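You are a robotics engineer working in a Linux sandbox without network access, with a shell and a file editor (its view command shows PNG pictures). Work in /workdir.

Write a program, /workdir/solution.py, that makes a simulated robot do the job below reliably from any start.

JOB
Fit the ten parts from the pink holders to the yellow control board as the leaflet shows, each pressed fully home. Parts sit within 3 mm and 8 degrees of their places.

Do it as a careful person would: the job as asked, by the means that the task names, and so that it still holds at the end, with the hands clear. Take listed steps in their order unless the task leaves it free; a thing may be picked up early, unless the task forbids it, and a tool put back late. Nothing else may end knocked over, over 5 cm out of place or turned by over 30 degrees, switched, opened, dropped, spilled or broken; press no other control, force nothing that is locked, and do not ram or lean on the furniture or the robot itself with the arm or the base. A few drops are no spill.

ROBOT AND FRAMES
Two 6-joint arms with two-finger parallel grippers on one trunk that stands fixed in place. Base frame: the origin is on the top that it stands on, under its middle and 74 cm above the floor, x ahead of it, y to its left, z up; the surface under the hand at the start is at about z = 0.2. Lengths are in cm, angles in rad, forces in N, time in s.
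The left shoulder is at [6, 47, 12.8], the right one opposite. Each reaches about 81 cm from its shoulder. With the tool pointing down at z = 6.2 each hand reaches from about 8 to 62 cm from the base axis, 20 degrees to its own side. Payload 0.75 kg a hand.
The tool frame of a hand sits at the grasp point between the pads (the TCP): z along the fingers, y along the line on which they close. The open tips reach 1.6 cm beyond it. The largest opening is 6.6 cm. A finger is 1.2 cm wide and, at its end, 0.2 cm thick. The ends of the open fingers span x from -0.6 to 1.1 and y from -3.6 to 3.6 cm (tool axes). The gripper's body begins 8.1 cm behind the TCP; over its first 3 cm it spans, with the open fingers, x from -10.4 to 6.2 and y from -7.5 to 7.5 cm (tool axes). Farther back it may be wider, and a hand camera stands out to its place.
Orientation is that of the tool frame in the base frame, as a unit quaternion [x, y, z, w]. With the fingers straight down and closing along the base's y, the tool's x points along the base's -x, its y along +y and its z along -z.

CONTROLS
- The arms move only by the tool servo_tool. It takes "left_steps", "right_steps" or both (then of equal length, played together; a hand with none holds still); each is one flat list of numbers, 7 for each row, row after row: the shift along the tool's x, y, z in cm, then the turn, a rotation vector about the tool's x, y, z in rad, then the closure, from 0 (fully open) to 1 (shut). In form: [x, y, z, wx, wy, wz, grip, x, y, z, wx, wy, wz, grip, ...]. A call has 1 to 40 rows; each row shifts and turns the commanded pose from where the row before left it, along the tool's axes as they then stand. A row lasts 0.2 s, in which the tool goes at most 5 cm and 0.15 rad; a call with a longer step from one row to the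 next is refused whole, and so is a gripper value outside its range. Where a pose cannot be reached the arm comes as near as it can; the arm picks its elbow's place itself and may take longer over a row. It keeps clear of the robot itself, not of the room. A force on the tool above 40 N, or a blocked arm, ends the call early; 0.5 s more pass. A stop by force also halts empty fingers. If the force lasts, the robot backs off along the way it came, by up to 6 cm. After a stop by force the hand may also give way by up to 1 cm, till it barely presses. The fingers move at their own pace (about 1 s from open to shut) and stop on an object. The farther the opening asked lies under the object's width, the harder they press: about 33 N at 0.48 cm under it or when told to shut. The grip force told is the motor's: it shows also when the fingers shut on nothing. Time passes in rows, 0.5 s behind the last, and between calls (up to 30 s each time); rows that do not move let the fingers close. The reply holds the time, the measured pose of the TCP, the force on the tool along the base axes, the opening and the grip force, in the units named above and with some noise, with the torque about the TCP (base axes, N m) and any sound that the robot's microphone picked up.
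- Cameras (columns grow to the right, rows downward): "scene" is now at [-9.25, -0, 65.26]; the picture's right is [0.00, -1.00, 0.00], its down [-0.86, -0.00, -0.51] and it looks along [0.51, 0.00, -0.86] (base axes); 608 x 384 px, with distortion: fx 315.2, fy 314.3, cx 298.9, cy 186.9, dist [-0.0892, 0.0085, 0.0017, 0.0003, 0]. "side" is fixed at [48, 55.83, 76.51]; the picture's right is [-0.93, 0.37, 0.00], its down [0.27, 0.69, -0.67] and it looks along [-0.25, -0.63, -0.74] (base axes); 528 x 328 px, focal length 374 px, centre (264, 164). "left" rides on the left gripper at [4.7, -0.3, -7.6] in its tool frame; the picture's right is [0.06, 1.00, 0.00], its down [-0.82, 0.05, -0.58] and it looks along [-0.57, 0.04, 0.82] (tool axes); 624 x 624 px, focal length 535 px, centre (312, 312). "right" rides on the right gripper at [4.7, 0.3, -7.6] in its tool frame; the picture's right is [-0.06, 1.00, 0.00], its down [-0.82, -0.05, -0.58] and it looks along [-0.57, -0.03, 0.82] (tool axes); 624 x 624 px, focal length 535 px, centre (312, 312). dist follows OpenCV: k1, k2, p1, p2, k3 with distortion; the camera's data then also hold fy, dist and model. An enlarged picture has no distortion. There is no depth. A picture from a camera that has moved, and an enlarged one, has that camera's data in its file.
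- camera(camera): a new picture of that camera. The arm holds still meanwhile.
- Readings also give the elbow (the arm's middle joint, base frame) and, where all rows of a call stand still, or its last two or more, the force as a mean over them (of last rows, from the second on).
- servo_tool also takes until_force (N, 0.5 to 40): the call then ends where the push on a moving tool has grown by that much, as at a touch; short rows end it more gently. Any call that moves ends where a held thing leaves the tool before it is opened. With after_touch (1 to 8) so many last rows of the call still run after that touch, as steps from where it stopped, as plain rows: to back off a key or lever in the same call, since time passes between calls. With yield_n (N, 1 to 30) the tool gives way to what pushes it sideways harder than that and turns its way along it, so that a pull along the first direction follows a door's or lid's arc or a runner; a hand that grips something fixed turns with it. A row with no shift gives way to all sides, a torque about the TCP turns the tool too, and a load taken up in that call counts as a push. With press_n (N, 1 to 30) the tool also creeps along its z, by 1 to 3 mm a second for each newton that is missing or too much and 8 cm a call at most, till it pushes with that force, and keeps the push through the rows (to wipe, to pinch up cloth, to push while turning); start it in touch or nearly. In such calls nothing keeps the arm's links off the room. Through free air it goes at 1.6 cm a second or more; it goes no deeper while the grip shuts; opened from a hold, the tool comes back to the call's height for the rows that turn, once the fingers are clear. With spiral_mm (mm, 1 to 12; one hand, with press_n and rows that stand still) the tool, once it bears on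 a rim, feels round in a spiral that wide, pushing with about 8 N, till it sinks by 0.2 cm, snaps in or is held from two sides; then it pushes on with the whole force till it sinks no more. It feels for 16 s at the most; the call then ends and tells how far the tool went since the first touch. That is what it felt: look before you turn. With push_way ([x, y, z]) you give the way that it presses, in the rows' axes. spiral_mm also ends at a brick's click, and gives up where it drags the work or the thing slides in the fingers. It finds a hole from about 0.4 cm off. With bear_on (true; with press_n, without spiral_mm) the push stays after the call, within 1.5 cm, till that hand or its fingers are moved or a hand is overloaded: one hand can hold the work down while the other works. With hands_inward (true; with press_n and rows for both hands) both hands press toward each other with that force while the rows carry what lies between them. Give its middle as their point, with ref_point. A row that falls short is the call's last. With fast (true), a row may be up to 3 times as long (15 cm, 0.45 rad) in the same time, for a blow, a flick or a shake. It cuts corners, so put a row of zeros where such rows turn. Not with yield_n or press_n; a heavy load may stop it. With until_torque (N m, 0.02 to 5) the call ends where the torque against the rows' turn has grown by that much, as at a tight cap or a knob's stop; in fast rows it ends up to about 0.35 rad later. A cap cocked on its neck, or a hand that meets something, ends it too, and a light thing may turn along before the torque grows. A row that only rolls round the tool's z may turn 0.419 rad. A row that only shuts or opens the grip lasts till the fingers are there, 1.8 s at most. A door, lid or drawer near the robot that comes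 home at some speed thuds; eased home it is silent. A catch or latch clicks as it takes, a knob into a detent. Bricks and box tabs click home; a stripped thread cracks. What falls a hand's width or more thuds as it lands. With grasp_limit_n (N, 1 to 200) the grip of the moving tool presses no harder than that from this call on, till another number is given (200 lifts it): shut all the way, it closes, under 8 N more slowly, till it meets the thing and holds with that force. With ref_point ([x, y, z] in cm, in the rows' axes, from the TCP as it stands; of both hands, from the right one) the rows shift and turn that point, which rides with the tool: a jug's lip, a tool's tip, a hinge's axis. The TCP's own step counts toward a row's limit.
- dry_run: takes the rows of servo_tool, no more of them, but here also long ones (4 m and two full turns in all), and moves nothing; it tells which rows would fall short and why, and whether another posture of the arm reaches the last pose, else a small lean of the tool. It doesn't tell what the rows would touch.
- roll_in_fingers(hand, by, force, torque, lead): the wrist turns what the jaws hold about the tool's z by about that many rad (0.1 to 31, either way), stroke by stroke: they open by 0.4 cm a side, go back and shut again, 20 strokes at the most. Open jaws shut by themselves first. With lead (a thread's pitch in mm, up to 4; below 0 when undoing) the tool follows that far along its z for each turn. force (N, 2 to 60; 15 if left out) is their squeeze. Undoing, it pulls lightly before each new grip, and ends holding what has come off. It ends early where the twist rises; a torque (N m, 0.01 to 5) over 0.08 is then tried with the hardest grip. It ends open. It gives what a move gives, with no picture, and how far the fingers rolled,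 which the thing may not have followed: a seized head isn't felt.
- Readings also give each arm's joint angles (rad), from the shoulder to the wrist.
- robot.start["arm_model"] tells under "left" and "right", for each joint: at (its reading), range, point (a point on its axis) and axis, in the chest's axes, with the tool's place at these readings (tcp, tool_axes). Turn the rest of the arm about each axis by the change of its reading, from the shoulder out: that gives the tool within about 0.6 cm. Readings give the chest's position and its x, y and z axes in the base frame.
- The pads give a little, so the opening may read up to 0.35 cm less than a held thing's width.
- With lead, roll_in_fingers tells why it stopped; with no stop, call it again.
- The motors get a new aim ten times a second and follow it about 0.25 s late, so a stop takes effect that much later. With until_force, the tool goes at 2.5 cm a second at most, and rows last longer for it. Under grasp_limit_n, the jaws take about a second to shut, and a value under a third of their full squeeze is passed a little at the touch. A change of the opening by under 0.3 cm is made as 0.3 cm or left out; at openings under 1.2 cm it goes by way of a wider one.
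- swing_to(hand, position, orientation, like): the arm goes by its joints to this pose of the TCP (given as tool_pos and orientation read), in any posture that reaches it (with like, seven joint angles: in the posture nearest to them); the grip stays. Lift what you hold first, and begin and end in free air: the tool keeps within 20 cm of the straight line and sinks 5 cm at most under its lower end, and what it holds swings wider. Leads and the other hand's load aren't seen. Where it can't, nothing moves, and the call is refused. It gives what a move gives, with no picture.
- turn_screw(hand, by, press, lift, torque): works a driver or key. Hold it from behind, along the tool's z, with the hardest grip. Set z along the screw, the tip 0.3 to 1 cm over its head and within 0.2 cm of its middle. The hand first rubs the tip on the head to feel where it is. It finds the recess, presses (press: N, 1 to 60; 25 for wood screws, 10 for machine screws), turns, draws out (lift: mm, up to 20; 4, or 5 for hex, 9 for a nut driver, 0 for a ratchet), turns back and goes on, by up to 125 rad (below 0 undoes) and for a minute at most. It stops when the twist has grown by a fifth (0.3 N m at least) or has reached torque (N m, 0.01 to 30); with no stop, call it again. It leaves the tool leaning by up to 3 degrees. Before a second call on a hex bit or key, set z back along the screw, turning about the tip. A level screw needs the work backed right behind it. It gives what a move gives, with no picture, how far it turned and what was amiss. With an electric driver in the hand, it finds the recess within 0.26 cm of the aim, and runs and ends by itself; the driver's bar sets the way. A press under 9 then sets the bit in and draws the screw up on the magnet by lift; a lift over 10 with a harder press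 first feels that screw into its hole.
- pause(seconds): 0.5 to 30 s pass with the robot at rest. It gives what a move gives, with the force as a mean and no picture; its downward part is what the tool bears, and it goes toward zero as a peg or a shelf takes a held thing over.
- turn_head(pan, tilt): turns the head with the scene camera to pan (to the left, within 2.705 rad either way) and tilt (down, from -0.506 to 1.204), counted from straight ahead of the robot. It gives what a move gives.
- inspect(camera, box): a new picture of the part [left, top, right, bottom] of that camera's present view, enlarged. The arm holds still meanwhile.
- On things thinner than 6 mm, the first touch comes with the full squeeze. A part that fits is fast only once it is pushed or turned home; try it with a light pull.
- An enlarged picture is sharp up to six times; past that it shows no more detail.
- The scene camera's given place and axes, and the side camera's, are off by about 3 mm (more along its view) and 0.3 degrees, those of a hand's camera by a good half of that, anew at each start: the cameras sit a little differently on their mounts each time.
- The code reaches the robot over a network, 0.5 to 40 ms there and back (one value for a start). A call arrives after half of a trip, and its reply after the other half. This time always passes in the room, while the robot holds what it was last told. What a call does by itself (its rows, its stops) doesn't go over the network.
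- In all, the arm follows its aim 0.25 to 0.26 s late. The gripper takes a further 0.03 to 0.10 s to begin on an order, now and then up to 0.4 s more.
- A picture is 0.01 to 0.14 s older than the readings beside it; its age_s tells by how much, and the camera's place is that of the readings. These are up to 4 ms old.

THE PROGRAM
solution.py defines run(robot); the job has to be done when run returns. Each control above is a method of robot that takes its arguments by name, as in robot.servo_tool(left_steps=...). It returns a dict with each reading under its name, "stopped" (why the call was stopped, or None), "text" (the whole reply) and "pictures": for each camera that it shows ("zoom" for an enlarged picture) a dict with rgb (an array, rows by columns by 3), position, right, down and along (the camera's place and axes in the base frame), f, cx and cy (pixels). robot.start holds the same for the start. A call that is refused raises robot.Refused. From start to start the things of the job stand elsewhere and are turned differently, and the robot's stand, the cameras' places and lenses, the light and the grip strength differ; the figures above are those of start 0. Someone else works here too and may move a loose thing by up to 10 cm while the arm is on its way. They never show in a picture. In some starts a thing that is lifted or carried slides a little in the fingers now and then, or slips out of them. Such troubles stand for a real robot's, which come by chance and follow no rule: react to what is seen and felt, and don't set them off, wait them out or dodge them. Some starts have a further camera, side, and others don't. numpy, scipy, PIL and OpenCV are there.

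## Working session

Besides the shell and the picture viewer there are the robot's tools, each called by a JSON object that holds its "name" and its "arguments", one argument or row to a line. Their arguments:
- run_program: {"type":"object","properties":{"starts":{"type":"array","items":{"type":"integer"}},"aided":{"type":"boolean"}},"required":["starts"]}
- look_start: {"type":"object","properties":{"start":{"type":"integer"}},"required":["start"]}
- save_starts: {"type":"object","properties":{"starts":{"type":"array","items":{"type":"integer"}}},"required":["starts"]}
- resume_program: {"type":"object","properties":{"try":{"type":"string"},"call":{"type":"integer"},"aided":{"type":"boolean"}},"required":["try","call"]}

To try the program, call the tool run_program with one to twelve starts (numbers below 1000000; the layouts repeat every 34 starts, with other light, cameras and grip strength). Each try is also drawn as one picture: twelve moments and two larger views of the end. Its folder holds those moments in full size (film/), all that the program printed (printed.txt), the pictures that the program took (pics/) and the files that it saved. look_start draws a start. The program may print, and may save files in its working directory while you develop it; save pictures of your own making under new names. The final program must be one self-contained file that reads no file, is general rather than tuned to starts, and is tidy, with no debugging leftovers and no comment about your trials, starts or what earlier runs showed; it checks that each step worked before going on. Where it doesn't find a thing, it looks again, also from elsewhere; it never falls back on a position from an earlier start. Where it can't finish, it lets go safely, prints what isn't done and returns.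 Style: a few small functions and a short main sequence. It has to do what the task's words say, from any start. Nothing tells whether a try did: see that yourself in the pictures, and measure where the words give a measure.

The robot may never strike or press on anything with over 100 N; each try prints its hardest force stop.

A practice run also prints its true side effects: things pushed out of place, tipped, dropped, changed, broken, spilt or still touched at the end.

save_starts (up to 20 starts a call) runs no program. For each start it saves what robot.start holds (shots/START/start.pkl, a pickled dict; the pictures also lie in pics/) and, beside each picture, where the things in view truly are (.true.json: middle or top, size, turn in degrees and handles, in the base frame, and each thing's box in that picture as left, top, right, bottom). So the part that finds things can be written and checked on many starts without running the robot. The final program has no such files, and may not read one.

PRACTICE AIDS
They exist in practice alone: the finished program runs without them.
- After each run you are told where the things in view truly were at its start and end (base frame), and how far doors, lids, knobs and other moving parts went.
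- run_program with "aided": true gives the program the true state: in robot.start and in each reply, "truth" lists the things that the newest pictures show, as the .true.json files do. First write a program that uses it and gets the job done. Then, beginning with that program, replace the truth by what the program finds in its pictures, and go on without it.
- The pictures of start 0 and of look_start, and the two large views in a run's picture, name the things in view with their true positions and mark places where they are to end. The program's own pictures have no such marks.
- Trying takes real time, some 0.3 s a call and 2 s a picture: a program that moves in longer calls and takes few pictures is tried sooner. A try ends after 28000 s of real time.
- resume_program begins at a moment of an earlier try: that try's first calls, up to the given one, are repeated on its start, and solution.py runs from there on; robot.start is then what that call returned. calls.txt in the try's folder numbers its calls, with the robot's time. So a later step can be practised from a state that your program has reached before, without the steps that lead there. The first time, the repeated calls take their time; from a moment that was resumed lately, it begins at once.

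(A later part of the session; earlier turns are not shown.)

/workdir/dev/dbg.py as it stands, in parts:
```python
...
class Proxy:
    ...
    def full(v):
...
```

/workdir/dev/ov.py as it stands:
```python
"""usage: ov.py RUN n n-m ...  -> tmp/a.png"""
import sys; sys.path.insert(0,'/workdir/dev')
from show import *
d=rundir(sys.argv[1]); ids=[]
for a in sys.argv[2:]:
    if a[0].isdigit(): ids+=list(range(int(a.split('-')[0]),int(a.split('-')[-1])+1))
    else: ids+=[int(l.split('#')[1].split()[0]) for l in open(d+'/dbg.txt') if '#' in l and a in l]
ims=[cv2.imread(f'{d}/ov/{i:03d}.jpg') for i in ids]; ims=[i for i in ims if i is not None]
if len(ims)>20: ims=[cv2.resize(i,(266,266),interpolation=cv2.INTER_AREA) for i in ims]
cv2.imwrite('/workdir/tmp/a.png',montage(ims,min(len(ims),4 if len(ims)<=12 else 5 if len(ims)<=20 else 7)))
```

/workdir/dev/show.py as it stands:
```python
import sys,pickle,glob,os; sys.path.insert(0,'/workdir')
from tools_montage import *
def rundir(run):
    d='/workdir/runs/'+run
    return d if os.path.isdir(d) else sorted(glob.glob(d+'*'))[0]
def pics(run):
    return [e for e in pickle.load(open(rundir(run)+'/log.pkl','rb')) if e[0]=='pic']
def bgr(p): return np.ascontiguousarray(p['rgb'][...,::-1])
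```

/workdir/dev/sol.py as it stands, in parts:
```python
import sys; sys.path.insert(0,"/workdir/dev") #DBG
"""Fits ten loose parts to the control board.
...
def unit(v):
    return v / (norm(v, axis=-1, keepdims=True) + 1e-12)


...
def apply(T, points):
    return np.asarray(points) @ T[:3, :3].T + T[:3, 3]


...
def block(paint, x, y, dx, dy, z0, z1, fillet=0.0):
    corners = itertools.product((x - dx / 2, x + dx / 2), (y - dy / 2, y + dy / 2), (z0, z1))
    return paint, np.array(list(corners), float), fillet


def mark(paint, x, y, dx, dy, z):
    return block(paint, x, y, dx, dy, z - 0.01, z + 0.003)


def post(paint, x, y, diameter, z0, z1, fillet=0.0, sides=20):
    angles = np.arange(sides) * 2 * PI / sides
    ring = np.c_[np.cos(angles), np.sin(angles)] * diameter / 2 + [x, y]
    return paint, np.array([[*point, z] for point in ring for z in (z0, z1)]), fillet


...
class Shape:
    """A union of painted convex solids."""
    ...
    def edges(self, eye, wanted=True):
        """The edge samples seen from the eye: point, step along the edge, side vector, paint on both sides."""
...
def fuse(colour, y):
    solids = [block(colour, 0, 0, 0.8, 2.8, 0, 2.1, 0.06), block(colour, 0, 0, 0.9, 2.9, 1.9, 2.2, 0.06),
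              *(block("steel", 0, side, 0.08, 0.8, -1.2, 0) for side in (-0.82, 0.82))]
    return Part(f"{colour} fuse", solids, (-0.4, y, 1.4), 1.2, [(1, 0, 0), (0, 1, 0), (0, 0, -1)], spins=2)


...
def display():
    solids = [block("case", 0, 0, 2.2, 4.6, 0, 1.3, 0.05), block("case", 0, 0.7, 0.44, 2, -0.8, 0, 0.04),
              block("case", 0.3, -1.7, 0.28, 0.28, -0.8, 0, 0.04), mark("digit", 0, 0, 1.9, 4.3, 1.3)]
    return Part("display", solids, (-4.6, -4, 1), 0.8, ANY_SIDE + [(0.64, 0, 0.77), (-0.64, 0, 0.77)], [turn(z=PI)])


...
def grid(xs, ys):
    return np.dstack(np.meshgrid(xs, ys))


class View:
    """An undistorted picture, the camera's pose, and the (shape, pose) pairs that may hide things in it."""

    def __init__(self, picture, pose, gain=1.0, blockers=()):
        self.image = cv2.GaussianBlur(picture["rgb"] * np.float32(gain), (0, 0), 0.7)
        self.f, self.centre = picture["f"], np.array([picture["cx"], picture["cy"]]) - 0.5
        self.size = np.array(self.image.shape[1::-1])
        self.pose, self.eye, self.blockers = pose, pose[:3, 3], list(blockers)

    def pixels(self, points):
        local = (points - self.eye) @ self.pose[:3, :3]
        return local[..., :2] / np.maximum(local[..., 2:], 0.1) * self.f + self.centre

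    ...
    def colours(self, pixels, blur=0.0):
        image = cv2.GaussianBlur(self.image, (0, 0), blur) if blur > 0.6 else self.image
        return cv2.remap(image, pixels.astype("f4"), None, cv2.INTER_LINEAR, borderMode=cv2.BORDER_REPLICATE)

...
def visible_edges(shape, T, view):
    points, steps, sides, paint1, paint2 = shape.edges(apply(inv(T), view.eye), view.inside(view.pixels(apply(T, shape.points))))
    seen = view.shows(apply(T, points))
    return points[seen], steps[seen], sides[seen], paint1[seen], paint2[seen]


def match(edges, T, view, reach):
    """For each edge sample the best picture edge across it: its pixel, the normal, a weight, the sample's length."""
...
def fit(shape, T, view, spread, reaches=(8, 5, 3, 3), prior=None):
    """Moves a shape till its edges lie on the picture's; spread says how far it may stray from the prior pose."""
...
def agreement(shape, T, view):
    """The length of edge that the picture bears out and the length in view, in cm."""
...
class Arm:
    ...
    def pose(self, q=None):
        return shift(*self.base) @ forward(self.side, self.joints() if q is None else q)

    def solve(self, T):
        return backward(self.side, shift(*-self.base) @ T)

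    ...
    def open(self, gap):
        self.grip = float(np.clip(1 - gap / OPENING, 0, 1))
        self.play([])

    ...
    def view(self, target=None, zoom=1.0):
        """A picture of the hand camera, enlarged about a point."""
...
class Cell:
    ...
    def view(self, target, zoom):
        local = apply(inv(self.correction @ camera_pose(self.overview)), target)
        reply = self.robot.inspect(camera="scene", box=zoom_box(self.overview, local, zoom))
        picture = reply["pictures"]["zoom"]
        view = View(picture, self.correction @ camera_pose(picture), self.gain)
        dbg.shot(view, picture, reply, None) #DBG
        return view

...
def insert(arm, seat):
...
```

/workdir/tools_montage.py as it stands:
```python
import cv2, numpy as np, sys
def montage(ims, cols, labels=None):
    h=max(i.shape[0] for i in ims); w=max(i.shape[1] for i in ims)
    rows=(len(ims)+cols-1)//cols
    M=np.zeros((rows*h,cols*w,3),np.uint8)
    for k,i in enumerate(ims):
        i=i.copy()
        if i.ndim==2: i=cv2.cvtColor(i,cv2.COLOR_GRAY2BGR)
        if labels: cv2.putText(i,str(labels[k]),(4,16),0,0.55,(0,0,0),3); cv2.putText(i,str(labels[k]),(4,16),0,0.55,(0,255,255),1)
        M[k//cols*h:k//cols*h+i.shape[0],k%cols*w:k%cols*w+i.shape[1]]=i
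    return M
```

{"name": "run_program", "arguments": {
  "starts": [0,1,3],
  "aided": true
}}

```text
start 0: the program ran to its end; ended at 362 s after 217 calls; force stops 0; side effects: none; picture: runs/015_start0/film.png
truly, at the start (base frame, cm): blue plug-in relay middle [16.7, 26.5, 1.5], turned 164.0 degrees; blue plug-in relay middle [41.0, 16.5, 1.5], turned 138.0 degrees; green controller card middle [30.3, -24.9, 3.2], turned -97.0 degrees; green blade fuse middle [39.9, 1.3, 0.6], turned -152.0 degrees; red blade fuse middle [38.0, -11.1, 0.6], turned 173.0 degrees; orange blade fuse middle [47.6, 20.1, 0.6], turned 26.0 degrees; green terminal plug middle [17.3, 19.0, 0.9], turned 148.0 degrees; grey terminal plug middle [36.4, 7.5, 0.9], turned -50.0 degrees; red display module middle [40.5, -28.4, 1.3], turned 128.0 degrees; black knob middle [32.9, -19.9, 2.8], turned 33.0 degrees; pink parts holder middle [24.9, -24.2, 1.4], turned -97.0 degrees; pink parts holder middle [28.5, 19.5, 1.1], turned -90.0 degrees; control board leaflet middle [54.9, -8.7, 13.4], turned -87.0 degrees; brass thumb nut middle [23.4, 32.2, 0.9], turned 90.0 degrees; ferrite bar middle [30.5, 41.0, 0.7], turned -94.0 degrees; copper secondary coil middle [21.6, 41.0, 1.2], turned -86.0 degrees
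truly, at the end (base frame, cm): blue plug-in relay middle [16.7, 26.5, 1.5], turned 164.0 degrees; blue plug-in relay middle [41.0, 16.5, 1.5], turned 138.0 degrees; green controller card middle [27.6, -23.7, 3.2], turned -93.0 degrees; green blade fuse middle [39.9, 1.3, 0.6], turned -152.0 degrees; red blade fuse middle [38.0, -11.1, 0.6], turned 173.0 degrees; orange blade fuse middle [47.6, 20.1, 0.6], turned 26.0 degrees; green terminal plug middle [17.3, 19.0, 0.9], turned 148.0 degrees; grey terminal plug middle [36.4, 7.5, 0.9], turned -50.0 degrees; red display module middle [40.5, -28.4, 1.3], turned 128.0 degrees; black knob middle [29.9, -18.5, 2.8], turned 38.0 degrees; pink parts holder middle [22.2, -23.4, 1.4], turned -93.0 degrees; brass thumb nut middle [23.4, 32.2, 0.9], turned 90.0 degrees; copper secondary coil middle [21.6, 41.0, 1.2], turned -86.0 degrees; ferrite bar middle [30.5, 41.0, 0.7], turned -94.0 degrees; pink parts holder middle [28.5, 19.5, 1.1], turned -90.0 degrees; transformer foot plate middle [23.0, 55.0, 4.2], turned -90.0 degrees

start 1: the program ran to its end; ended at 297 s after 185 calls; force stops 0; side effects: none; picture: runs/015_start1/film.png
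truly, at the start (base frame, cm): blue plug-in relay middle [48.1, 27.1, 1.5], turned -145.0 degrees; blue plug-in relay middle [46.9, -5.1, 1.5], turned -107.0 degrees; green controller card middle [41.2, -23.2, 3.2], turned -93.0 degrees; green blade fuse middle [42.1, 5.4, 0.6], turned 17.0 degrees; red blade fuse middle [47.1, 9.7, 0.6], turned -178.0 degrees; orange blade fuse middle [21.7, 13.5, 0.5], turned -115.0 degrees; green terminal plug middle [44.4, 19.8, 0.9], turned 136.0 degrees; grey terminal plug middle [19.3, 9.0, 1.1], turned 88.0 degrees; red display module middle [23.9, -18.3, 1.1], turned 109.0 degrees; black knob middle [28.1, -33.0, 1.0], turned -24.0 degrees; pink parts holder middle [33.5, 19.5, 1.1], turned -90.0 degrees; pink parts holder middle [35.8, -22.9, 1.4], turned -93.0 degrees; brass thumb nut middle [28.4, 32.2, 0.9], turned 90.0 degrees; ferrite bar middle [35.5, 41.0, 0.7], turned -94.0 degrees; copper secondary coil middle [26.6, 41.0, 1.2], turned -86.0 degrees; control board leaflet middle [62.5, -3.2, 13.4], turned -90.0 degrees
truly, at the end (base frame, cm): blue plug-in relay middle [48.1, 27.1, 1.5], turned -148.0 degrees; blue plug-in relay middle [46.9, -5.1, 1.5], turned -107.0 degrees; green controller card middle [41.2, -23.2, 3.2], turned -93.0 degrees; green blade fuse middle [42.1, 5.4, 0.6], turned 17.0 degrees; red blade fuse middle [47.1, 9.7, 0.6], turned -178.0 degrees; orange blade fuse middle [21.7, 13.5, 0.5], turned -115.0 degrees; green terminal plug middle [44.4, 19.8, 0.9], turned 136.0 degrees; grey terminal plug middle [19.3, 9.0, 1.1], turned 88.0 degrees; red display module middle [23.9, -18.3, 1.1], turned 109.0 degrees; black knob middle [28.1, -33.0, 1.0], turned -24.0 degrees; pink parts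 holder middle [35.8, -22.9, 1.4], turned -93.0 degrees; copper secondary coil middle [26.6, 41.0, 1.2], turned -86.0 degrees; brass thumb nut middle [28.4, 32.2, 0.9], turned 90.0 degrees; ferrite bar middle [35.5, 41.0, 0.7], turned -94.0 degrees; pink parts holder middle [33.5, 19.5, 1.1], turned -90.0 degrees; transformer foot plate middle [28.0, 55.0, 4.2], turned -90.0 degrees

start 3: the program ran to its end; ended at 365 s after 217 calls; force stops 0; side effects: none; picture: runs/015_start3/film.png
truly, at the start (base frame, cm): blue plug-in relay middle [40.1, 0.3, 1.5], turned -13.0 degrees; blue plug-in relay middle [42.4, 28.4, 1.5], turned -90.0 degrees; green controller card middle [28.5, -26.2, 3.2], turned -78.0 degrees; green blade fuse middle [40.9, -12.0, 0.6], turned -90.0 degrees; red blade fuse middle [42.3, -26.8, 0.6], turned -174.0 degrees; orange blade fuse middle [38.0, 13.8, 0.6], turned -30.0 degrees; green terminal plug middle [40.1, 5.8, 0.9], turned -28.0 degrees; grey terminal plug middle [32.4, 16.0, 0.9], turned -11.0 degrees; red display module middle [15.5, -14.3, 1.1], turned -107.0 degrees; black knob middle [39.2, -18.7, 1.0], turned -88.0 degrees; control board leaflet middle [55.8, -0.4, 13.4], turned -95.0 degrees; pink parts holder middle [28.5, 23.2, 1.1], turned -93.0 degrees; pink parts holder middle [23.3, -27.4, 1.4], turned -78.0 degrees; brass thumb nut middle [23.4, 32.2, 0.9], turned 90.0 degrees; ferrite bar middle [30.4, 41.0, 0.7], turned -94.0 degrees; copper secondary coil middle [21.6, 41.0, 1.2], turned -86.0 degrees
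truly, at the end (base frame, cm): blue plug-in relay middle [40.1, 0.3, 1.5], turned -13.0 degrees; blue plug-in relay middle [42.4, 28.4, 1.5], turned -90.0 degrees; green controller card middle [28.5, -26.2, 3.2], turned -78.0 degrees; green blade fuse middle [37.1, -4.9, 0.6], turned -108.0 degrees; red blade fuse middle [42.3, -26.8, 0.6], turned -174.0 degrees; orange blade fuse middle [38.0, 13.8, 0.6], turned -30.0 degrees; green terminal plug middle [40.1, 5.8, 0.9], turned -28.0 degrees; grey terminal plug middle [32.4, 16.0, 0.9], turned -11.0 degrees; red display module middle [15.5, -14.3, 1.1], turned -107.0 degrees; black knob middle [39.2, -18.7, 1.0], turned -88.0 degrees; brass thumb nut middle [23.4, 32.2, 0.9], turned 90.0 degrees; copper secondary coil middle [21.6, 41.0, 1.2], turned -86.0 degrees; pink parts holder middle [23.3, -27.4, 1.4], turned -78.0 degrees; ferrite bar middle [30.4, 41.0, 0.7], turned -94.0 degrees; pink parts holder middle [28.5, 23.2, 1.1], turned -93.0 degrees; transformer foot plate middle [22.9, 55.0, 4.2], turned -90.0 degrees
```

```bash
cd /workdir; ls runs | tail -4; for d in runs/015*; do tail -1 $d/dbg.txt | cut -c1-100; grep -c SETBACK $d/dbg.txt; done
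```

```text
014_start0
015_start0
015_start1
015_start3
[217 362s 286r] #95 shaft 0.64
0
[185 297s 230r] #81 shaft 0.63
2
[217 365s 283r] #95 shaft 0.65
0
```

```bash
cd /workdir; grep -e SETBACK -e REPLY runs/015_start*/dbg.txt; python3 dev/ov.py 015_start0 "track" ; cp tmp/a.png tmp/b.png; grep -e track runs/015_start0/dbg.txt | sed 's/  */ /g' | cut -c1-170 | awk 'NR%3==0'
```

```text
runs/015_start1/dbg.txt:[63 80s 67r] SETBACK the left hand cannot look there
runs/015_start1/dbg.txt:[94 138s 110r] SETBACK the right hand cannot look there
[55 78s 64r] #21 track green fuse 0.34 25.23 [14.81] [0.] true [39.9, 1.3, 0.6] err [ 0.25 0.29 -0.26] yaw -0 tilt 91/88
[62 94s 75r] #24 track green fuse 0.29 22.93 [11.27] [0.] true [39.9, 1.3, 0.6] err [ 0.22 0.16 -0.48] yaw 1 tilt 90/88
[69 106s 86r] #27 track red fuse 0.39 28.46 [18.67] [0.] true [38.0, -11.1, 0.6] err [ 0.41 0.07 -0.28] yaw -1 tilt 89/88
[75 114s 92r] #30 track red fuse 0.29 23.54 [11.85] [0.] true [38.0, -11.1, 0.6] err [ 0.33 0.07 -0.28] yaw 1 tilt 89/88
[83 132s 105r] #33 track orange fuse 0.38 26.83 [16.88] [0.] true [47.6, 20.1, 0.6] err [ 0.12 0.17 -0.12] yaw 1 tilt 89/88
[89 142s 112r] #36 track orange fuse 0.34 18.38 [12.57] [0.] true [47.6, 20.1, 0.6] err [ 0.33 0.32 -0.03] yaw -0 tilt 86/88
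[95 153s 120r] #39 track orange fuse 0.38 26.86 [17.56] [0.] true [47.6, 20.1, 0.6] err [ 0.22 0.42 -0.26] yaw -0 tilt 89/88
[101 162s 128r] #42 track relay K1 0.20 31.24 [6.01 2.14 2.24 3.4 ] [ 0. -8.42 -8.41 -6.12] true [16.7, 26.5, 1.5] err [ 0.24 0.32 -0.22] yaw -2 tilt 96/95
[108 177s 138r] #45 track relay K1 0.28 23.43 [9.29 8.36 9. 9.84] [ 0. -16.06 -13.46 -11.72] true [16.7, 26.5, 1.5] err [ 0.25 0.14 -0.21] yaw -8 tilt 96/95
[114 185s 145r] #48 track relay K2 0.28 22.47 [8.79 7.13 7.76 8.9 ] [ 0. -3.6 -2.57 -1.52] true [41.0, 16.5, 1.5] err [ 0.3 0.32 -0.35] yaw 125 tilt 91/90
[120 198s 154r] #51 track relay K2 0.28 19.51 [9.03 5.05 4.94 7.06] [ 0. -15.05 -13.94 -8.32] true [41.0, 16.5, 1.5] err [ 0.13 0.17 -0.28] yaw 96 tilt 90/90
[127 208s 162r] #54 track controller card 0.15 26.68 [0.62 0.19] [ 0. -0.44] true [30.3, -24.9, 3.2] err [ 1.81 -0.25 -0.89] yaw -4 tilt 90/0
[133 216s 168r] #57 track controller card 0.03 24.84 [-10.72 -10.7 ] [ 0. -1.24] true [30.3, -24.9, 3.2] err [ 1.17 -0.85 -1. ] yaw -5 tilt 92/0
[140 231s 178r] #60 track controller card 0.06 21.06 [-5.08 -5.06] [ 0. -0.92] true [30.3, -24.9, 3.2] err [ 1.36 0.29 -1.36] yaw -1 tilt 94/0
[147 242s 187r] #63 track green plug 0.42 25.33 [18.22 16.29] [ 0. -7.23] true [17.3, 19.0, 0.9] err [0.3 0.16 0.14] yaw 0 tilt 88/90
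[154 256s 197r] #66 track green plug 0.36 23.56 [14.3 11.81] [ 0. -16.2] true [17.3, 19.0, 0.9] err [0.28 0.21 0.26] yaw 0 tilt 89/90
[160 264s 205r] #69 track grey plug 0.32 21.65 [11.13 9.98] [ 0. -2.5] true [36.4, 7.5, 0.9] err [ 0.31 0.13 -0.08] yaw 0 tilt 92/90
[167 279s 216r] #72 track grey plug 0.43 21.42 [15.58 11.55] [ 0. -9.29] true [36.4, 7.5, 0.9] err [ 0.43 0.27 -0.12] yaw 1 tilt 88/90
[174 289s 225r] #75 track display 0.36 29.76 [19.73 17.8 ] [ 0. -1.93] true [40.5, -28.4, 1.3] err [ 0.37 0.01 -0.24] yaw -0 tilt 89/90
[180 297s 233r] #78 track display 0.33 18.44 [12.45 7.32] [ 0. -15.73] true [40.5, -28.4, 1.3] err [ 0.35 -0. -0.21] yaw -0 tilt 89/90
[187 312s 244r] #81 track display 0.35 19.40 [14. 10.92] [ 0. -26.7] true [40.5, -28.4, 1.3] err [ 0.32 -0.05 -0.32] yaw 0 tilt 91/90
[193 320s 252r] #84 track knob 0.12 5.28 [-0.12 -0.13] [ 0. -0.12] true [29.9, -18.5, 2.8] err [ 0.64 0.32 -1.59] yaw 124 tilt 90/0
[200 334s 263r] #87 track knob 0.18 5.72 [2.26 2.31] [ 0. -0.04] true [29.9, -18.5, 2.8] err [-0.09 -0.36 -1.26] yaw 125 tilt 86/0
```

View /workdir/tmp/b.png

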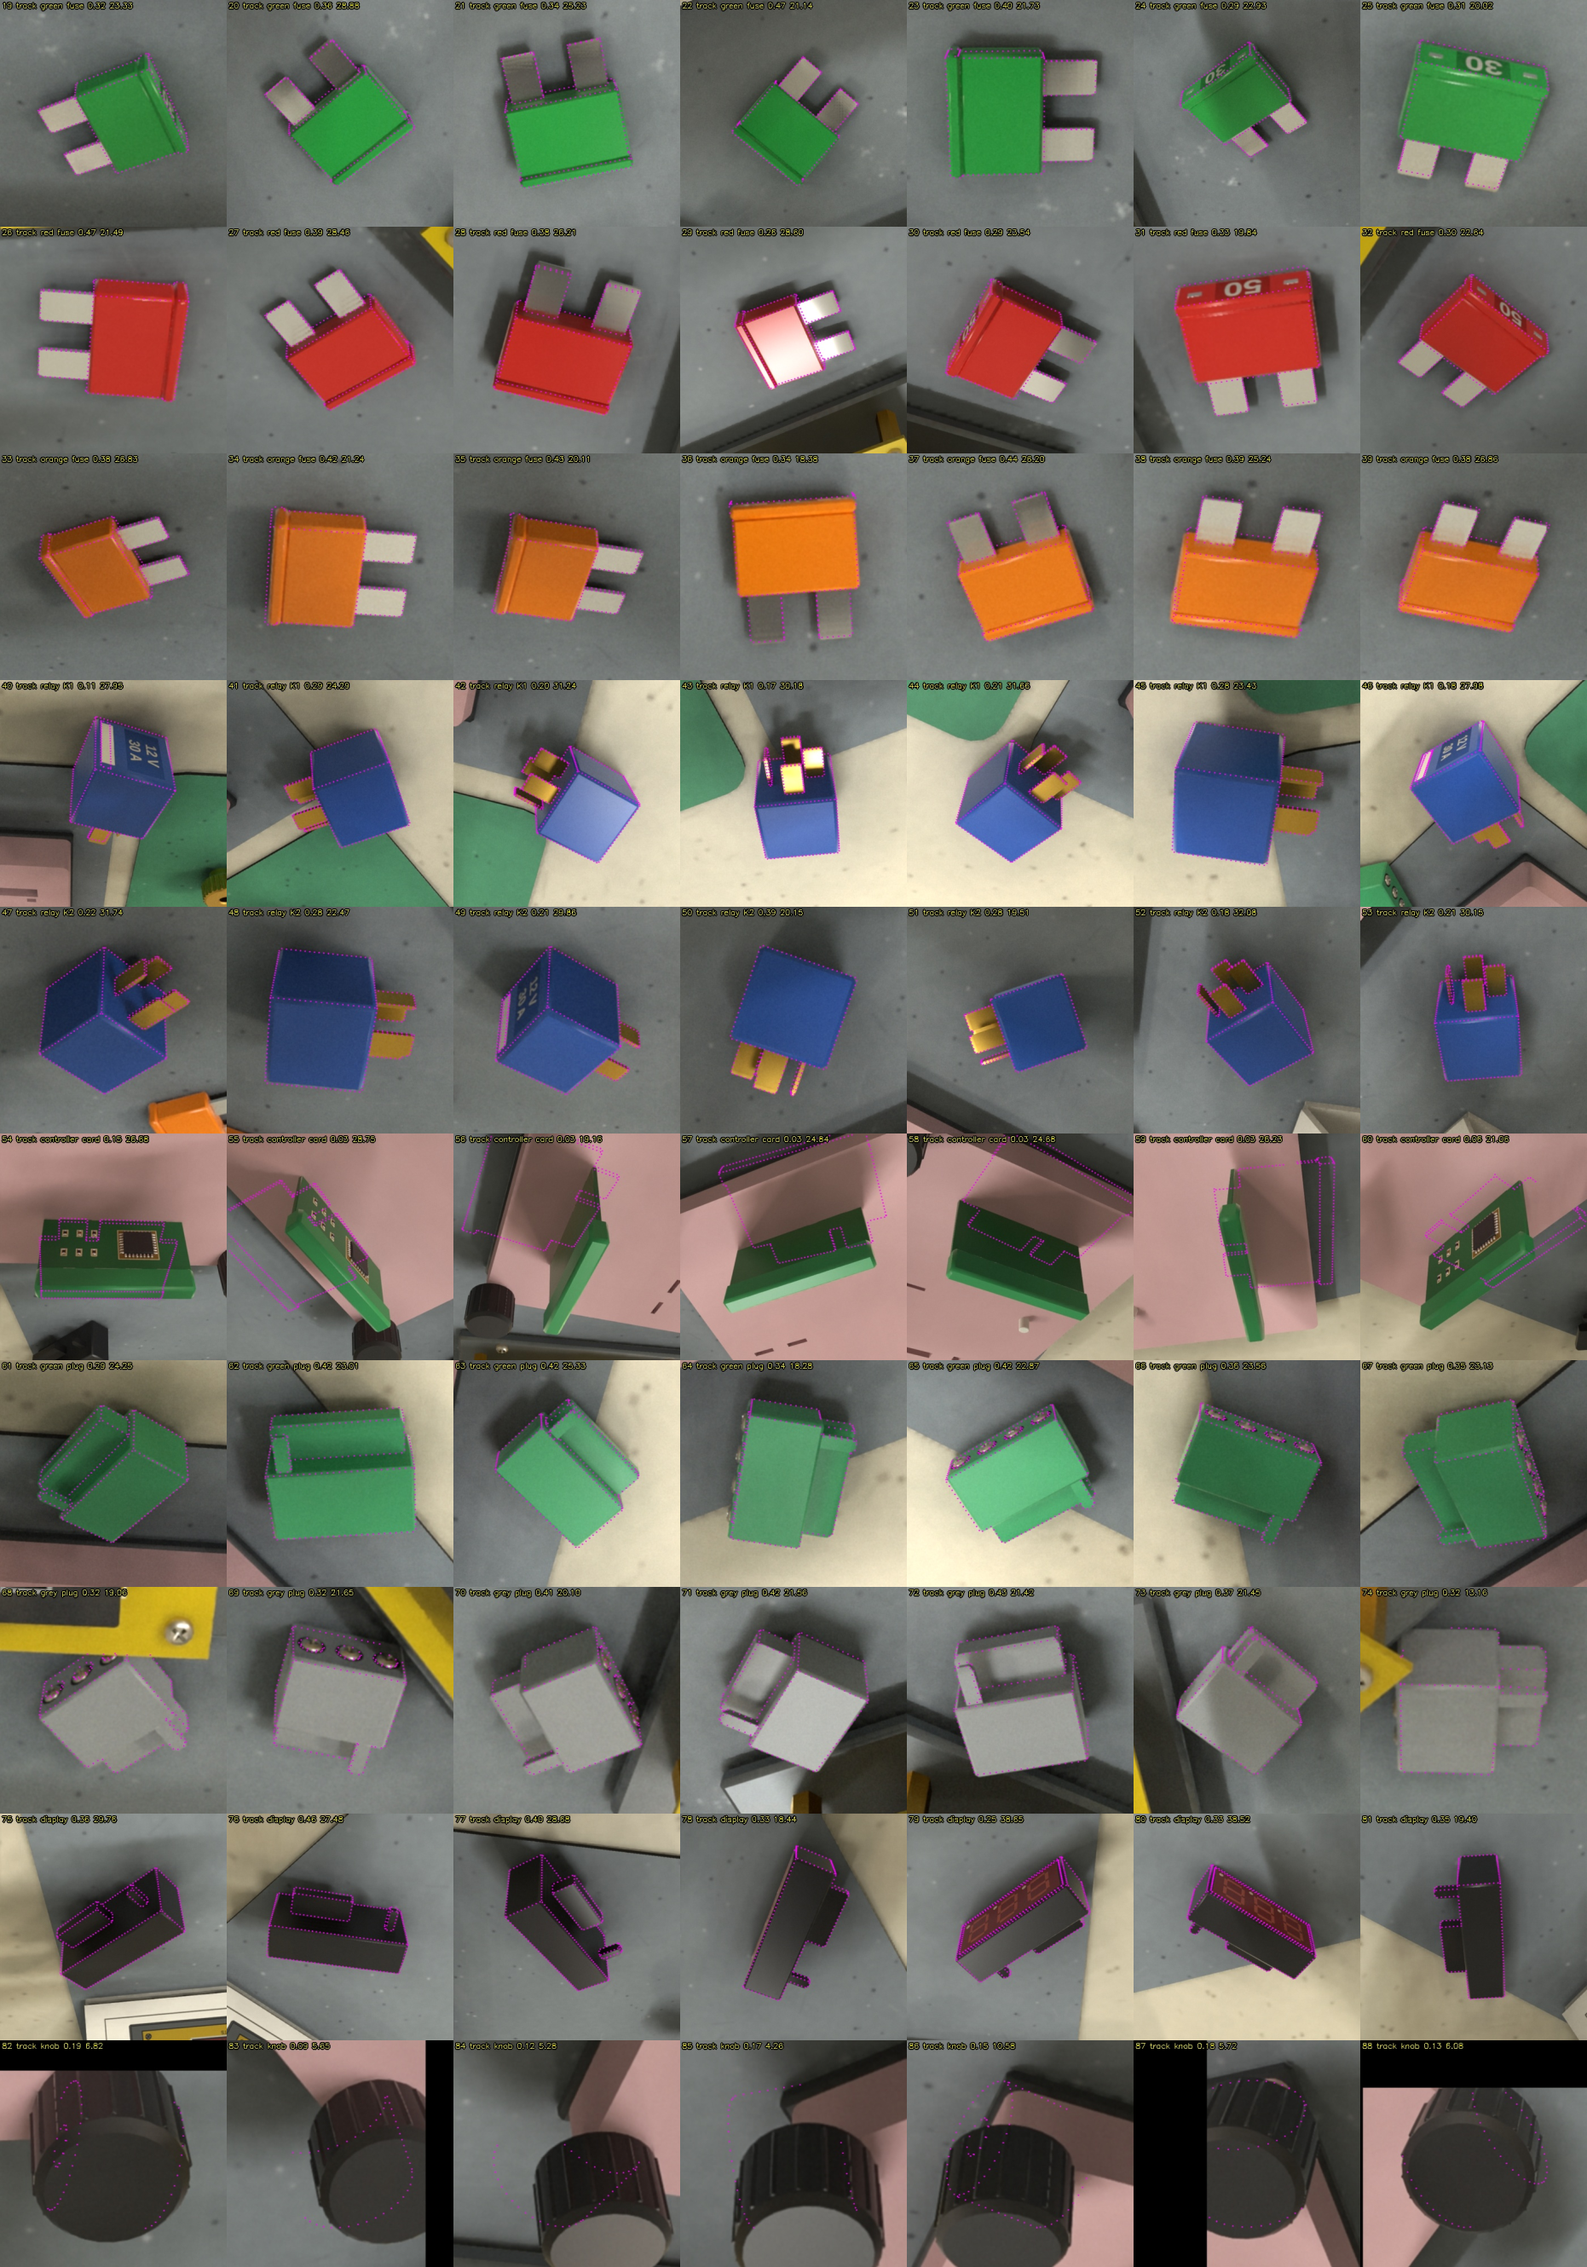

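```bash
cd /workdir; cat > dev/rec.py <<'E'
import sys; sys.path.insert(0,'/workdir/dev')
import dbg; dbg.SAVE=False
from show import *
from sol import *
import sol
def load(run,n):
    r=pickle.load(open(f'{rundir(run)}/ov/{n:03d}.pkl','rb')); p=dict(r['picture'],rgb=cv2.imdecode(r['jpg'],1))
    v=View(p,r['pose'],r['gain'],[(Shape(s,2.0),t) for s,t in r['blockers']]); v.rgb=p['rgb']; v.picture=p; v.truth=r['truth']; v.arm=None; v.tool=r['tool']; v.joints=r['joints']
    return v,r
def ids(run,word):
    return [int(l.split('#')[1].split()[0]) for l in open(rundir(run)+'/dbg.txt') if '#' in l and word in l]
def overlay(view,things,S=400,gain=1.15,margin=.62,label=''):
    shape,T=things[0]; u=view.pixels(apply(T,shape.corners)); lo,hi=u.min(0),u.max(0)
    c=(lo+hi)/2; half=max((hi-lo).max()*margin,30)
    if half>330: c,half=view.size/2,max(view.size)/2
    k=S/2/half; M=np.array([[k,0,S/2-k*c[0]],[0,k,S/2-k*c[1]]])
    img=cv2.warpAffine(np.clip(view.image[...,::-1]*gain,0,255).astype('u1'),M,(S,S),flags=cv2.INTER_LINEAR)
    for (shape,T),col in zip(things,((255,0,255),(255,255,0),(0,255,255))):
        for p in view.pixels(apply(T,visible_edges(shape,T,view)[0]))@M[:,:2].T+M[:,2]: cv2.circle(img,tuple(np.round(p*8).astype(int)),5,col,-1,cv2.LINE_AA,3)
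    cv2.putText(img,label,(3,14),0,.45,(0,0,0),3); cv2.putText(img,label,(3,14),0,.45,(0,255,255),1)
    return img
def save(ims,cols=4,name='a'): cv2.imwrite(f'/workdir/tmp/{name}.png',montage(ims,min(cols,len(ims))))
E
cat > tmp/t.py <<'E'
import sys; sys.path.insert(0,'/workdir/dev')
from rec import *
ims=[]
for run,n,g in (('015_start0',25,1.1),('015_start0',23,1.1),('015_start0',54,1.3),('015_start0',58,1.3),('015_start0',79,2.2),('015_start0',75,2.5),('015_start0',87,2.5),('015_start0',46,1.3)):
    v,r=load(run,n); im=np.clip(v.image[...,::-1]*g,0,255).astype('u1'); ims.append(cv2.resize(im[62:-62,62:-62],(420,420),interpolation=cv2.INTER_AREA))
save(ims)
E
python3 tmp/t.py; for s in 1 3; do grep -e "track knob" -e "track contr" runs/015_start$s/dbg.txt | sed 's/  */ /g' | cut -c1-170; done
```

```text
[96 140s 113r] #40 track controller card 0.28 16.81 [4.97 4.73] [ 0. -0.24] true [41.2, -23.2, 3.2] err [ 0.48 -0.2 -0.42] yaw 177 tilt 5/0
[98 143s 115r] #41 track controller card 0.27 17.88 [5.28 5.38] [ 0. -0.14] true [41.2, -23.2, 3.2] err [ 0.33 0.02 -0.41] yaw 178 tilt 5/0
[100 145s 116r] #42 track controller card 0.12 14.40 [1.84 1.73] [ 0. -0.25] true [41.2, -23.2, 3.2] err [ 0.27 0.08 -0.37] yaw 177 tilt 4/0
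[102 148s 118r] #43 track controller card 0.14 15.97 [0.79 0.82] [ 0. -0.23] true [41.2, -23.2, 3.2] err [ 0.12 -0.12 -0.4 ] yaw 178 tilt 5/0
[104 151s 121r] #44 track controller card 0.20 15.28 [4.05 4.06] [ 0. -0.22] true [41.2, -23.2, 3.2] err [ 0.14 -0.06 -0.4 ] yaw 179 tilt 4/0
[107 161s 127r] #45 track controller card 0.10 16.96 [0.34 0.38] [ 0. -0.18] true [41.2, -23.2, 3.2] err [ 0.09 -0.19 -0.33] yaw 179 tilt 4/0
[109 165s 130r] #46 track controller card 0.16 19.04 [1.89 1.84] [ 0. -0.24] true [41.2, -23.2, 3.2] err [ 0.22 -0.23 -0.34] yaw 178 tilt 1/0
[158 253s 194r] #68 track knob 0.49 7.92 [7.33 7.17] [ 0. -0.16] true [28.1, -33.0, 1.0] err [-0.26 0.07 0.31] yaw -0 tilt 89/90
[160 255s 196r] #69 track knob 0.46 10.35 [8.44 7.95] [ 0. -0.65] true [28.1, -33.0, 1.0] err [-0.15 -0.17 0.29] yaw -0 tilt 89/90
[162 258s 198r] #70 track knob 0.31 10.51 [6.24 5.76] [ 0. -1.13] true [28.1, -33.0, 1.0] err [ 0.12 -0.35 0.15] yaw -0 tilt 91/90
[164 260s 201r] #71 track knob 0.47 5.65 [5.67 5.65] [ 0. -1.15] true [28.1, -33.0, 1.0] err [ 0.19 -0.06 0.1 ] yaw -1 tilt 90/90
[166 262s 202r] #72 track knob 0.29 7.24 [4.62 5.54] [ 0. -0.23] true [28.1, -33.0, 1.0] err [ 0.32 -0.13 -0.03] yaw -1 tilt 90/90
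[168 269s 208r] #73 track knob 0.52 10.17 [9.8 9.02] [ 0. -1.02] true [28.1, -33.0, 1.0] err [-0.02 0.04 -0.12] yaw -0 tilt 90/90
[170 272s 210r] #74 track knob 0.49 9.06 [8.08 7.71] [ 0. -1.39] true [28.1, -33.0, 1.0] err [-0.04 0.02 -0.14] yaw -0 tilt 90/90
[128 209s 161r] #54 track controller card 0.33 16.50 [5.31 5.14] [ 0. -0.17] true [28.5, -26.2, 3.2] err [ 0.51 0.08 -0.4 ] yaw -179 tilt 6/0
[130 212s 163r] #55 track controller card 0.34 18.25 [8.36 8.32] [ 0. -0.22] true [28.5, -26.2, 3.2] err [ 0.31 0.22 -0.46] yaw -180 tilt 4/0
[132 214s 165r] #56 track controller card 0.24 13.96 [4.4 4.34] [ 0. -0.27] true [28.5, -26.2, 3.2] err [ 0.13 0.26 -0.35] yaw -180 tilt 4/0
[134 217s 167r] #57 track controller card 0.15 18.40 [0.1 0.13] [ 0. -0.25] true [28.5, -26.2, 3.2] err [ 0.09 0.01 -0.38] yaw -179 tilt 4/0
[136 219s 169r] #58 track controller card 0.36 16.84 [7.48 7.41] [ 0. -0.32] true [28.5, -26.2, 3.2] err [ 0.1 0.01 -0.47] yaw -178 tilt 8/0
[139 229s 175r] #59 track controller card 0.14 17.94 [-0.27 -0.29] [ 0. -0.33] true [28.5, -26.2, 3.2] err [ 0.19 -0.04 -0.47] yaw -178 tilt 7/0
[141 231s 177r] #60 track controller card 0.13 16.73 [1.89 1.9 ] [ 0. -0.32] true [28.5, -26.2, 3.2] err [ 0.43 -0.1 -0.37] yaw -178 tilt 5/0
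[189 317s 245r] #82 track knob 0.42 10.03 [7.93 7.32] [ 0. -0.61] true [39.2, -18.7, 1.0] err [-0.33 -0. 0. ] yaw -7 tilt 1/0
[191 319s 247r] #83 track knob 0.46 9.68 [8.67 7.75] [ 0. -1.52] true [39.2, -18.7, 1.0] err [-0.15 -0.1 -0.06] yaw -7 tilt 1/0
[193 322s 249r] #84 track knob 0.48 10.67 [9.76 8.73] [ 0. -2.55] true [39.2, -18.7, 1.0] err [-0.08 -0.26 -0.1 ] yaw -6 tilt 1/0
[195 325s 252r] #85 track knob 0.47 8.98 [7.99 6.83] [ 0. -3.71] true [39.2, -18.7, 1.0] err [ 0.07 0.01 -0.1 ] yaw -6 tilt 2/0
[197 327s 254r] #86 track knob 0.54 8.99 [9.01 7.68] [ 0. -5.04] true [39.2, -18.7, 1.0] err [ 0.07 0.09 -0.13] yaw -5 tilt 2/0
[200 337s 261r] #87 track knob 0.52 8.91 [8.81 8.09] [ 0. -5.77] true [39.2, -18.7, 1.0] err [ 0.03 0.16 -0.21] yaw -5 tilt 3/0
[202 340s 263r] #88 track knob 0.41 8.26 [7.13 6.6 ] [ 0. -6.3] true [39.2, -18.7, 1.0] err [ 0.01 0.1 -0.28] yaw -5 tilt 3/0
```

View /workdir/tmp/a.png

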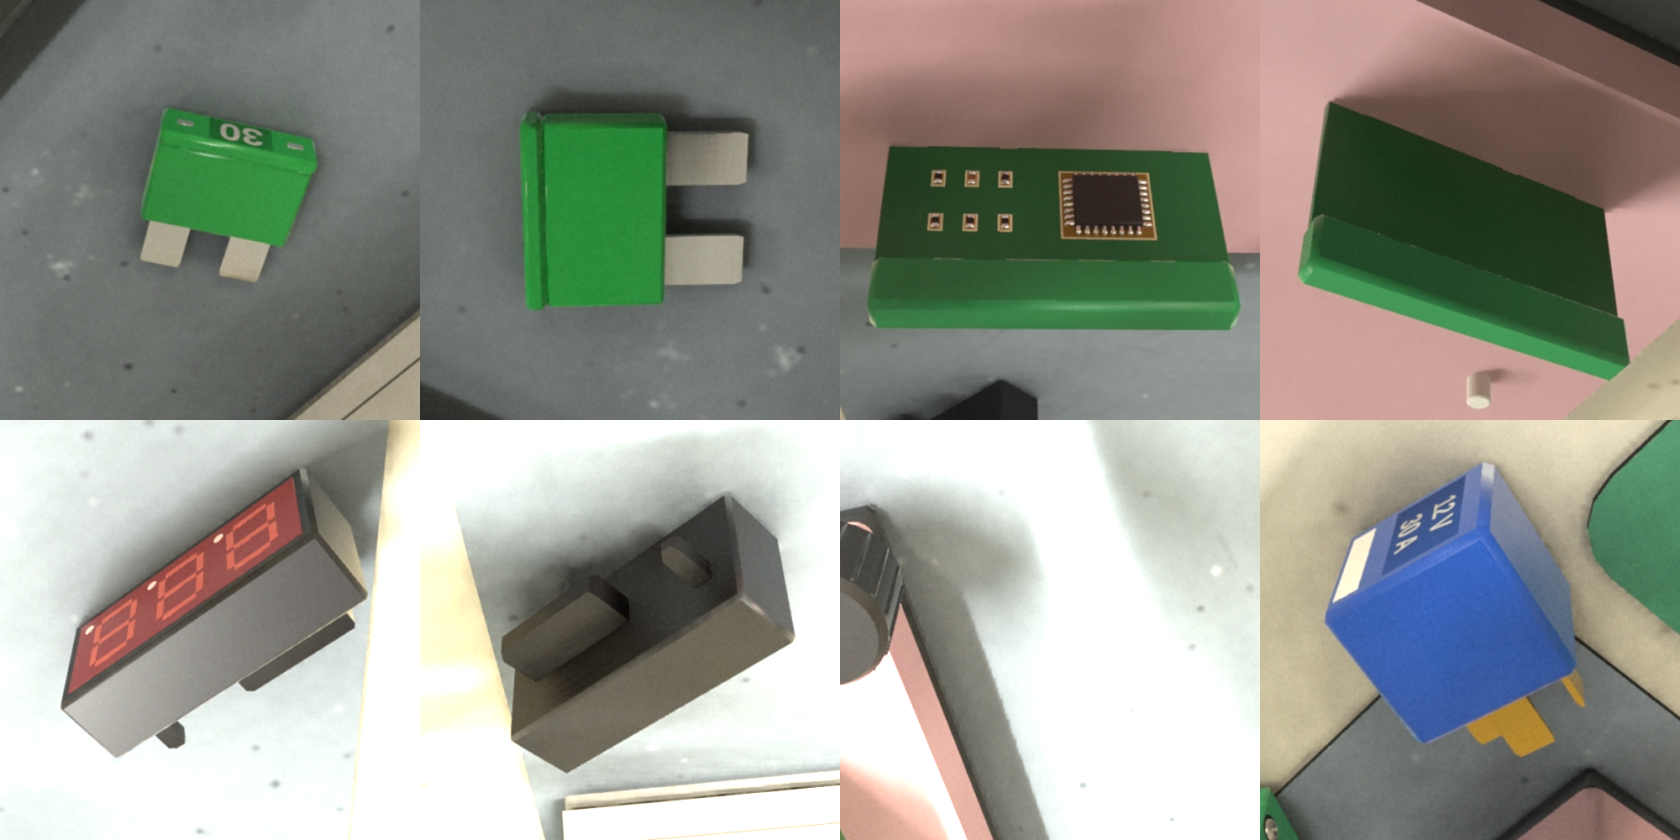

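```bash
cd /workdir; cat > dev/ba.py <<'E'
from rec import *
from scipy.spatial import cKDTree
def adjust(model,P,data,fixed=(),iters=5,prior=0.08,reaches=(8,6,5,4,4,4,4,4),tilt=None):
    """data: list of [view,T]; P dict"""
    names=[k for k in P if k not in fixed]; P=dict(P); P0=dict(P); eps=0.002
    for it in range(iters):
        S=Shape(model(**P)); Sp=[Shape(model(**{**P,k:P[k]+eps})) for k in names]
        H=np.eye(len(names))/prior**2*3; g=np.array([(P0[k]-P[k]) for k in names])/prior**2*3; tot=[]
        for d in data:
            v,T=d; T=d[1]=fit(S,T,v,(.3,.3,.3,.1,.1,.1),(reaches[it],reaches[it]))
            E=visible_edges(S,T,v)
            if len(E[0])<20: continue
            tg,n,w,_=match(E,T,v,reaches[it]); pts=apply(T,E[0]); px=v.pixels(pts); e=((tg-px)*n).sum(1); w=w/(1+(e/(reaches[it]/3))**2)
            local=(pts-v.eye)@v.pose[:3,:3]
            pull=np.c_[n,-(n*local[:,:2]).sum(1)/local[:,2]]*v.f/local[:,2:]@v.pose[:3,:3].T
            A=np.c_[pull,np.cross(pts-T[:3,3],pull)]; B=[]
            for s in Sp:
                Q=s.edges(apply(inv(T),v.eye)); key=lambda X:np.c_[X[0],.3*np.abs(unit(X[1]))]
                dist,j=cKDTree(key(Q)).query(key(E)); dp=(Q[0][j]-E[0])@T[:3,:3].T/eps
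                B.append(np.where(dist<.012,(pull*dp).sum(1),0))
            B=np.array(B).T; Aw=A.T*w; K=inv(Aw@A+np.diag([30,30,30,300,300,300]))
            Br=B-A@(K@(Aw@B)); er=e-A@(K@(Aw@e)); H+=(Br.T*w)@Br/10; g+=(Br.T*w)@er/10
            tot.append(np.divide(*agreement(S,T,v)))
        step=np.linalg.solve(H,g)
        for k,s in zip(names,step): P[k]+=s
        print(it,f'{np.mean(tot):.3f}',' '.join(f'{k}={P[k]:.3f}' for k in names),flush=True)
    print('sd',' '.join(f'{k}={s:.3f}' for k,s in zip(names,np.sqrt(np.diag(inv(H))))))
    return P,Shape(model(**P))
def gather(word,runs=('015_start0','015_start1','015_start3'),least=.1):
    out=[]
    for run in runs:
        for n in ids(run,'track '+word):
            v,r=load(run,n)
            if r['args'][0]>least: out.append([v,r['T'][0]])
    return out
E
cat > tmp/ba1.py <<'E'
import sys; sys.path.insert(0,'/workdir/dev')
from ba import *
which=sys.argv[1]
if which=='fuse':
    for col in ('green','red','orange'):
        def m(t,w,h,f,ct,cw,c0,c1,cf,by,bw,bt,bl):
            return [block(col,0,0,t,w,0,h,f),block(col,0,0,ct,cw,c0,c1,cf),*(block('steel',0,s*by,bt,bw,-bl,0) for s in(-1,1))]
        D=gather(col+' fuse'); P,S=adjust(m,dict(t=.8,w=2.8,h=2.1,f=.06,ct=.9,cw=2.9,c0=1.9,c1=2.2,cf=.06,by=.82,bw=.8,bt=.08,bl=1.2),D,fixed=('by','h'))
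    save([overlay(v,[(S,T)]) for v,T in D[:8]],name='fuse')
if which=='relay':
    def m(w,h,f,pw,pt,pl,p4,sx,sw,sl):
        return [block('blue',0,0,w,w,0,h,f),block('brass',.8,0,pt,pw,-pl,0),*(block('brass',*p,pw,pt,-pl,0) for p in((0,.8),(0,-.8),(-p4,0))),mark('white',sx,0,sw,sl,h)]
    D=gather('relay'); P,S=adjust(m,dict(w=2.6,h=2.5,f=.08,pw=.62,pt=.08,pl=1.1,p4=.7,sx=-.95,sw=.3,sl=2.2),D,fixed=('w',))
    save([overlay(v,[(S,T)]) for v,T in D[::4][:8]],name='relay')
if which=='plug':
    for name,col,poles in (('green','mint',4),('grey','grey',3)):
        def m(t,w,h,f,tx,tt,tw,pl,pf,kx,ky,kt,kw,sd,sh,sx):
            return [block(col,0,0,t,w,0,h,f),block(col,tx,0,tt,tw,-pl,0,pf),block(col,kx,ky,kt,kw,-pl,0,pf),*(post('screw',sx,.75*(i+.5)-.75*poles/2,sd,h-.01,h+sh,sides=8) for i in range(poles))]
        W=.75*poles; D=gather(name+' plug'); P,S=adjust(m,dict(t=1.4,w=W,h=1.6,f=.05,tx=-.15,tt=.54,tw=W-.3,pl=.8,pf=.04,kx=.52,ky=W/2-.38,kt=.17,kw=.3,sd=.5,sh=.03,sx=0),D,fixed=('w',))
    save([overlay(v,[(S,T)]) for v,T in D[::2][:8]],name='plug')
if which=='display':
    def m(t,w,h,f,ty,tt,tw,pl,pf,kx,ky,kw,dx,dy):
        return [block('case',0,0,t,w,0,h,f),block('case',0,ty,tt,tw,-pl,0,pf),block('case',kx,ky,kw,kw,-pl,0,pf),mark('digit',0,0,dx,dy,h)]
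    D=gather('display'); P,S=adjust(m,dict(t=2.2,w=4.6,h=1.3,f=.05,ty=.7,tt=.44,tw=2,pl=.8,pf=.04,kx=.3,ky=-1.7,kw=.28,dx=1.9,dy=4.3),D,fixed=('w',))
    # rectified top face
    ims=[]
    for v,T in D:
        if apply(inv(T),v.eye)[2]>7:
            g=grid(np.arange(-2.5,2.5,.01),np.arange(-1.25,1.25,.01)); pts=apply(T,np.dstack([-g[...,1],-g[...,0],np.full(g.shape[:2],P['h'])])); ims.append(np.clip(v.colours(v.pixels(pts))[...,::-1]*1.6,0,255).astype('u1'))
    save(ims[:6],3,name='display')
E
(python3 tmp/ba1.py fuse; python3 tmp/ba1.py display) > tmp/o1.txt 2>&1 & (python3 tmp/ba1.py relay; python3 tmp/ba1.py plug) > tmp/o2.txt 2>&1; wait; grep -e '^0' -e '^4' -e '^sd' -e Error tmp/o1.txt tmp/o2.txt -h
```

```text
0 0.339 t=0.806 w=2.839 f=0.093 ct=0.850 cw=2.915 c0=1.892 c1=2.173 cf=0.098 bw=0.808 bt=0.097 bl=1.241
4 0.418 t=0.821 w=2.858 f=0.107 ct=0.849 cw=2.910 c0=1.889 c1=2.135 cf=0.106 bw=0.811 bt=0.074 bl=1.256
sd t=0.027 w=0.018 f=0.030 ct=0.029 cw=0.022 c0=0.033 c1=0.017 cf=0.035 bw=0.008 bt=0.021 bl=0.012
0 0.346 t=0.813 w=2.854 f=0.108 ct=0.890 cw=2.904 c0=1.868 c1=2.167 cf=0.078 bw=0.808 bt=0.087 bl=1.226
4 0.409 t=0.825 w=2.870 f=0.118 ct=0.876 cw=2.896 c0=1.817 c1=2.134 cf=0.064 bw=0.809 bt=0.103 bl=1.264
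sd t=0.020 w=0.018 f=0.029 ct=0.025 cw=0.022 c0=0.020 c1=0.016 cf=0.033 bw=0.006 bt=0.010 bl=0.012
0 0.391 t=0.785 w=2.838 f=0.079 ct=0.871 cw=2.891 c0=1.870 c1=2.160 cf=0.042 bw=0.813 bt=0.077 bl=1.218
4 0.462 t=0.771 w=2.871 f=0.093 ct=0.865 cw=2.890 c0=1.826 c1=2.135 cf=0.055 bw=0.811 bt=0.096 bl=1.224
sd t=0.020 w=0.015 f=0.025 ct=0.028 cw=0.021 c0=0.017 c1=0.014 cf=0.032 bw=0.006 bt=0.013 bl=0.010
0 0.300 t=2.202 h=1.298 f=0.054 ty=0.702 tt=0.423 tw=1.994 pl=0.792 pf=0.008 kx=0.308 ky=-1.701 kw=0.280 dx=1.874 dy=4.258
4 0.318 t=2.184 h=1.292 f=0.029 ty=0.705 tt=0.419 tw=2.006 pl=0.794 pf=-0.016 kx=0.313 ky=-1.710 kw=0.290 dx=1.887 dy=4.256
sd t=0.015 h=0.006 f=0.014 ty=0.007 tt=0.020 tw=0.016 pl=0.009 pf=0.022 kx=0.012 ky=0.007 kw=0.013 dx=0.019 dy=0.018
0 0.231 h=2.499 f=0.151 pw=0.620 pt=0.089 pl=1.087 p4=0.702 sx=-0.922 sw=0.348 sl=2.188
4 0.256 h=2.502 f=0.178 pw=0.627 pt=0.096 pl=1.083 p4=0.700 sx=-0.897 sw=0.400 sl=2.184
sd h=0.008 f=0.016 pw=0.006 pt=0.007 pl=0.009 p4=0.007 sx=0.011 sw=0.013 sl=0.042
0 0.369 t=1.405 h=1.634 f=0.081 tx=-0.141 tt=0.544 tw=2.708 pl=0.792 pf=0.022 kx=0.530 ky=1.115 kt=0.156 kw=0.303 sd=0.491 sh=0.039 sx=0.020
4 0.390 t=1.403 h=1.639 f=0.090 tx=-0.138 tt=0.545 tw=2.725 pl=0.798 pf=0.020 kx=0.522 ky=1.111 kt=0.170 kw=0.305 sd=0.476 sh=0.052 sx=0.037
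sd t=0.017 h=0.008 f=0.020 tx=0.012 tt=0.023 tw=0.018 pl=0.012 pf=0.024 kx=0.017 ky=0.009 kt=0.026 kw=0.017 sd=0.021 sh=0.009 sx=0.018
0 0.358 t=1.391 h=1.628 f=0.069 tx=-0.154 tt=0.531 tw=1.948 pl=0.799 pf=0.031 kx=0.517 ky=0.735 kt=0.176 kw=0.300 sd=0.499 sh=0.019 sx=-0.003
4 0.397 t=1.389 h=1.643 f=0.079 tx=-0.167 tt=0.536 tw=1.950 pl=0.793 pf=0.022 kx=0.513 ky=0.730 kt=0.183 kw=0.311 sd=0.513 sh=0.001 sx=0.006
sd t=0.013 h=0.012 f=0.022 tx=0.009 tt=0.016 tw=0.022 pl=0.014 pf=0.024 kx=0.012 ky=0.011 kt=0.018 kw=0.019 sd=0.021 sh=0.012 sx=0.015
```

```bash
cd /workdir; python3 - <<'E'
import cv2,numpy as np
a=cv2.imread('tmp/fuse.png'); b=cv2.imread('tmp/display.png'); print(a.shape,b.shape)
b=b[:,:a.shape[1]]; b=np.pad(b,((0,0),(0,a.shape[1]-b.shape[1]),(0,0)))
cv2.imwrite('tmp/a.png',np.vstack([a,b]))
E
```

```text
(800, 1600, 3) (250, 1500, 3)
```

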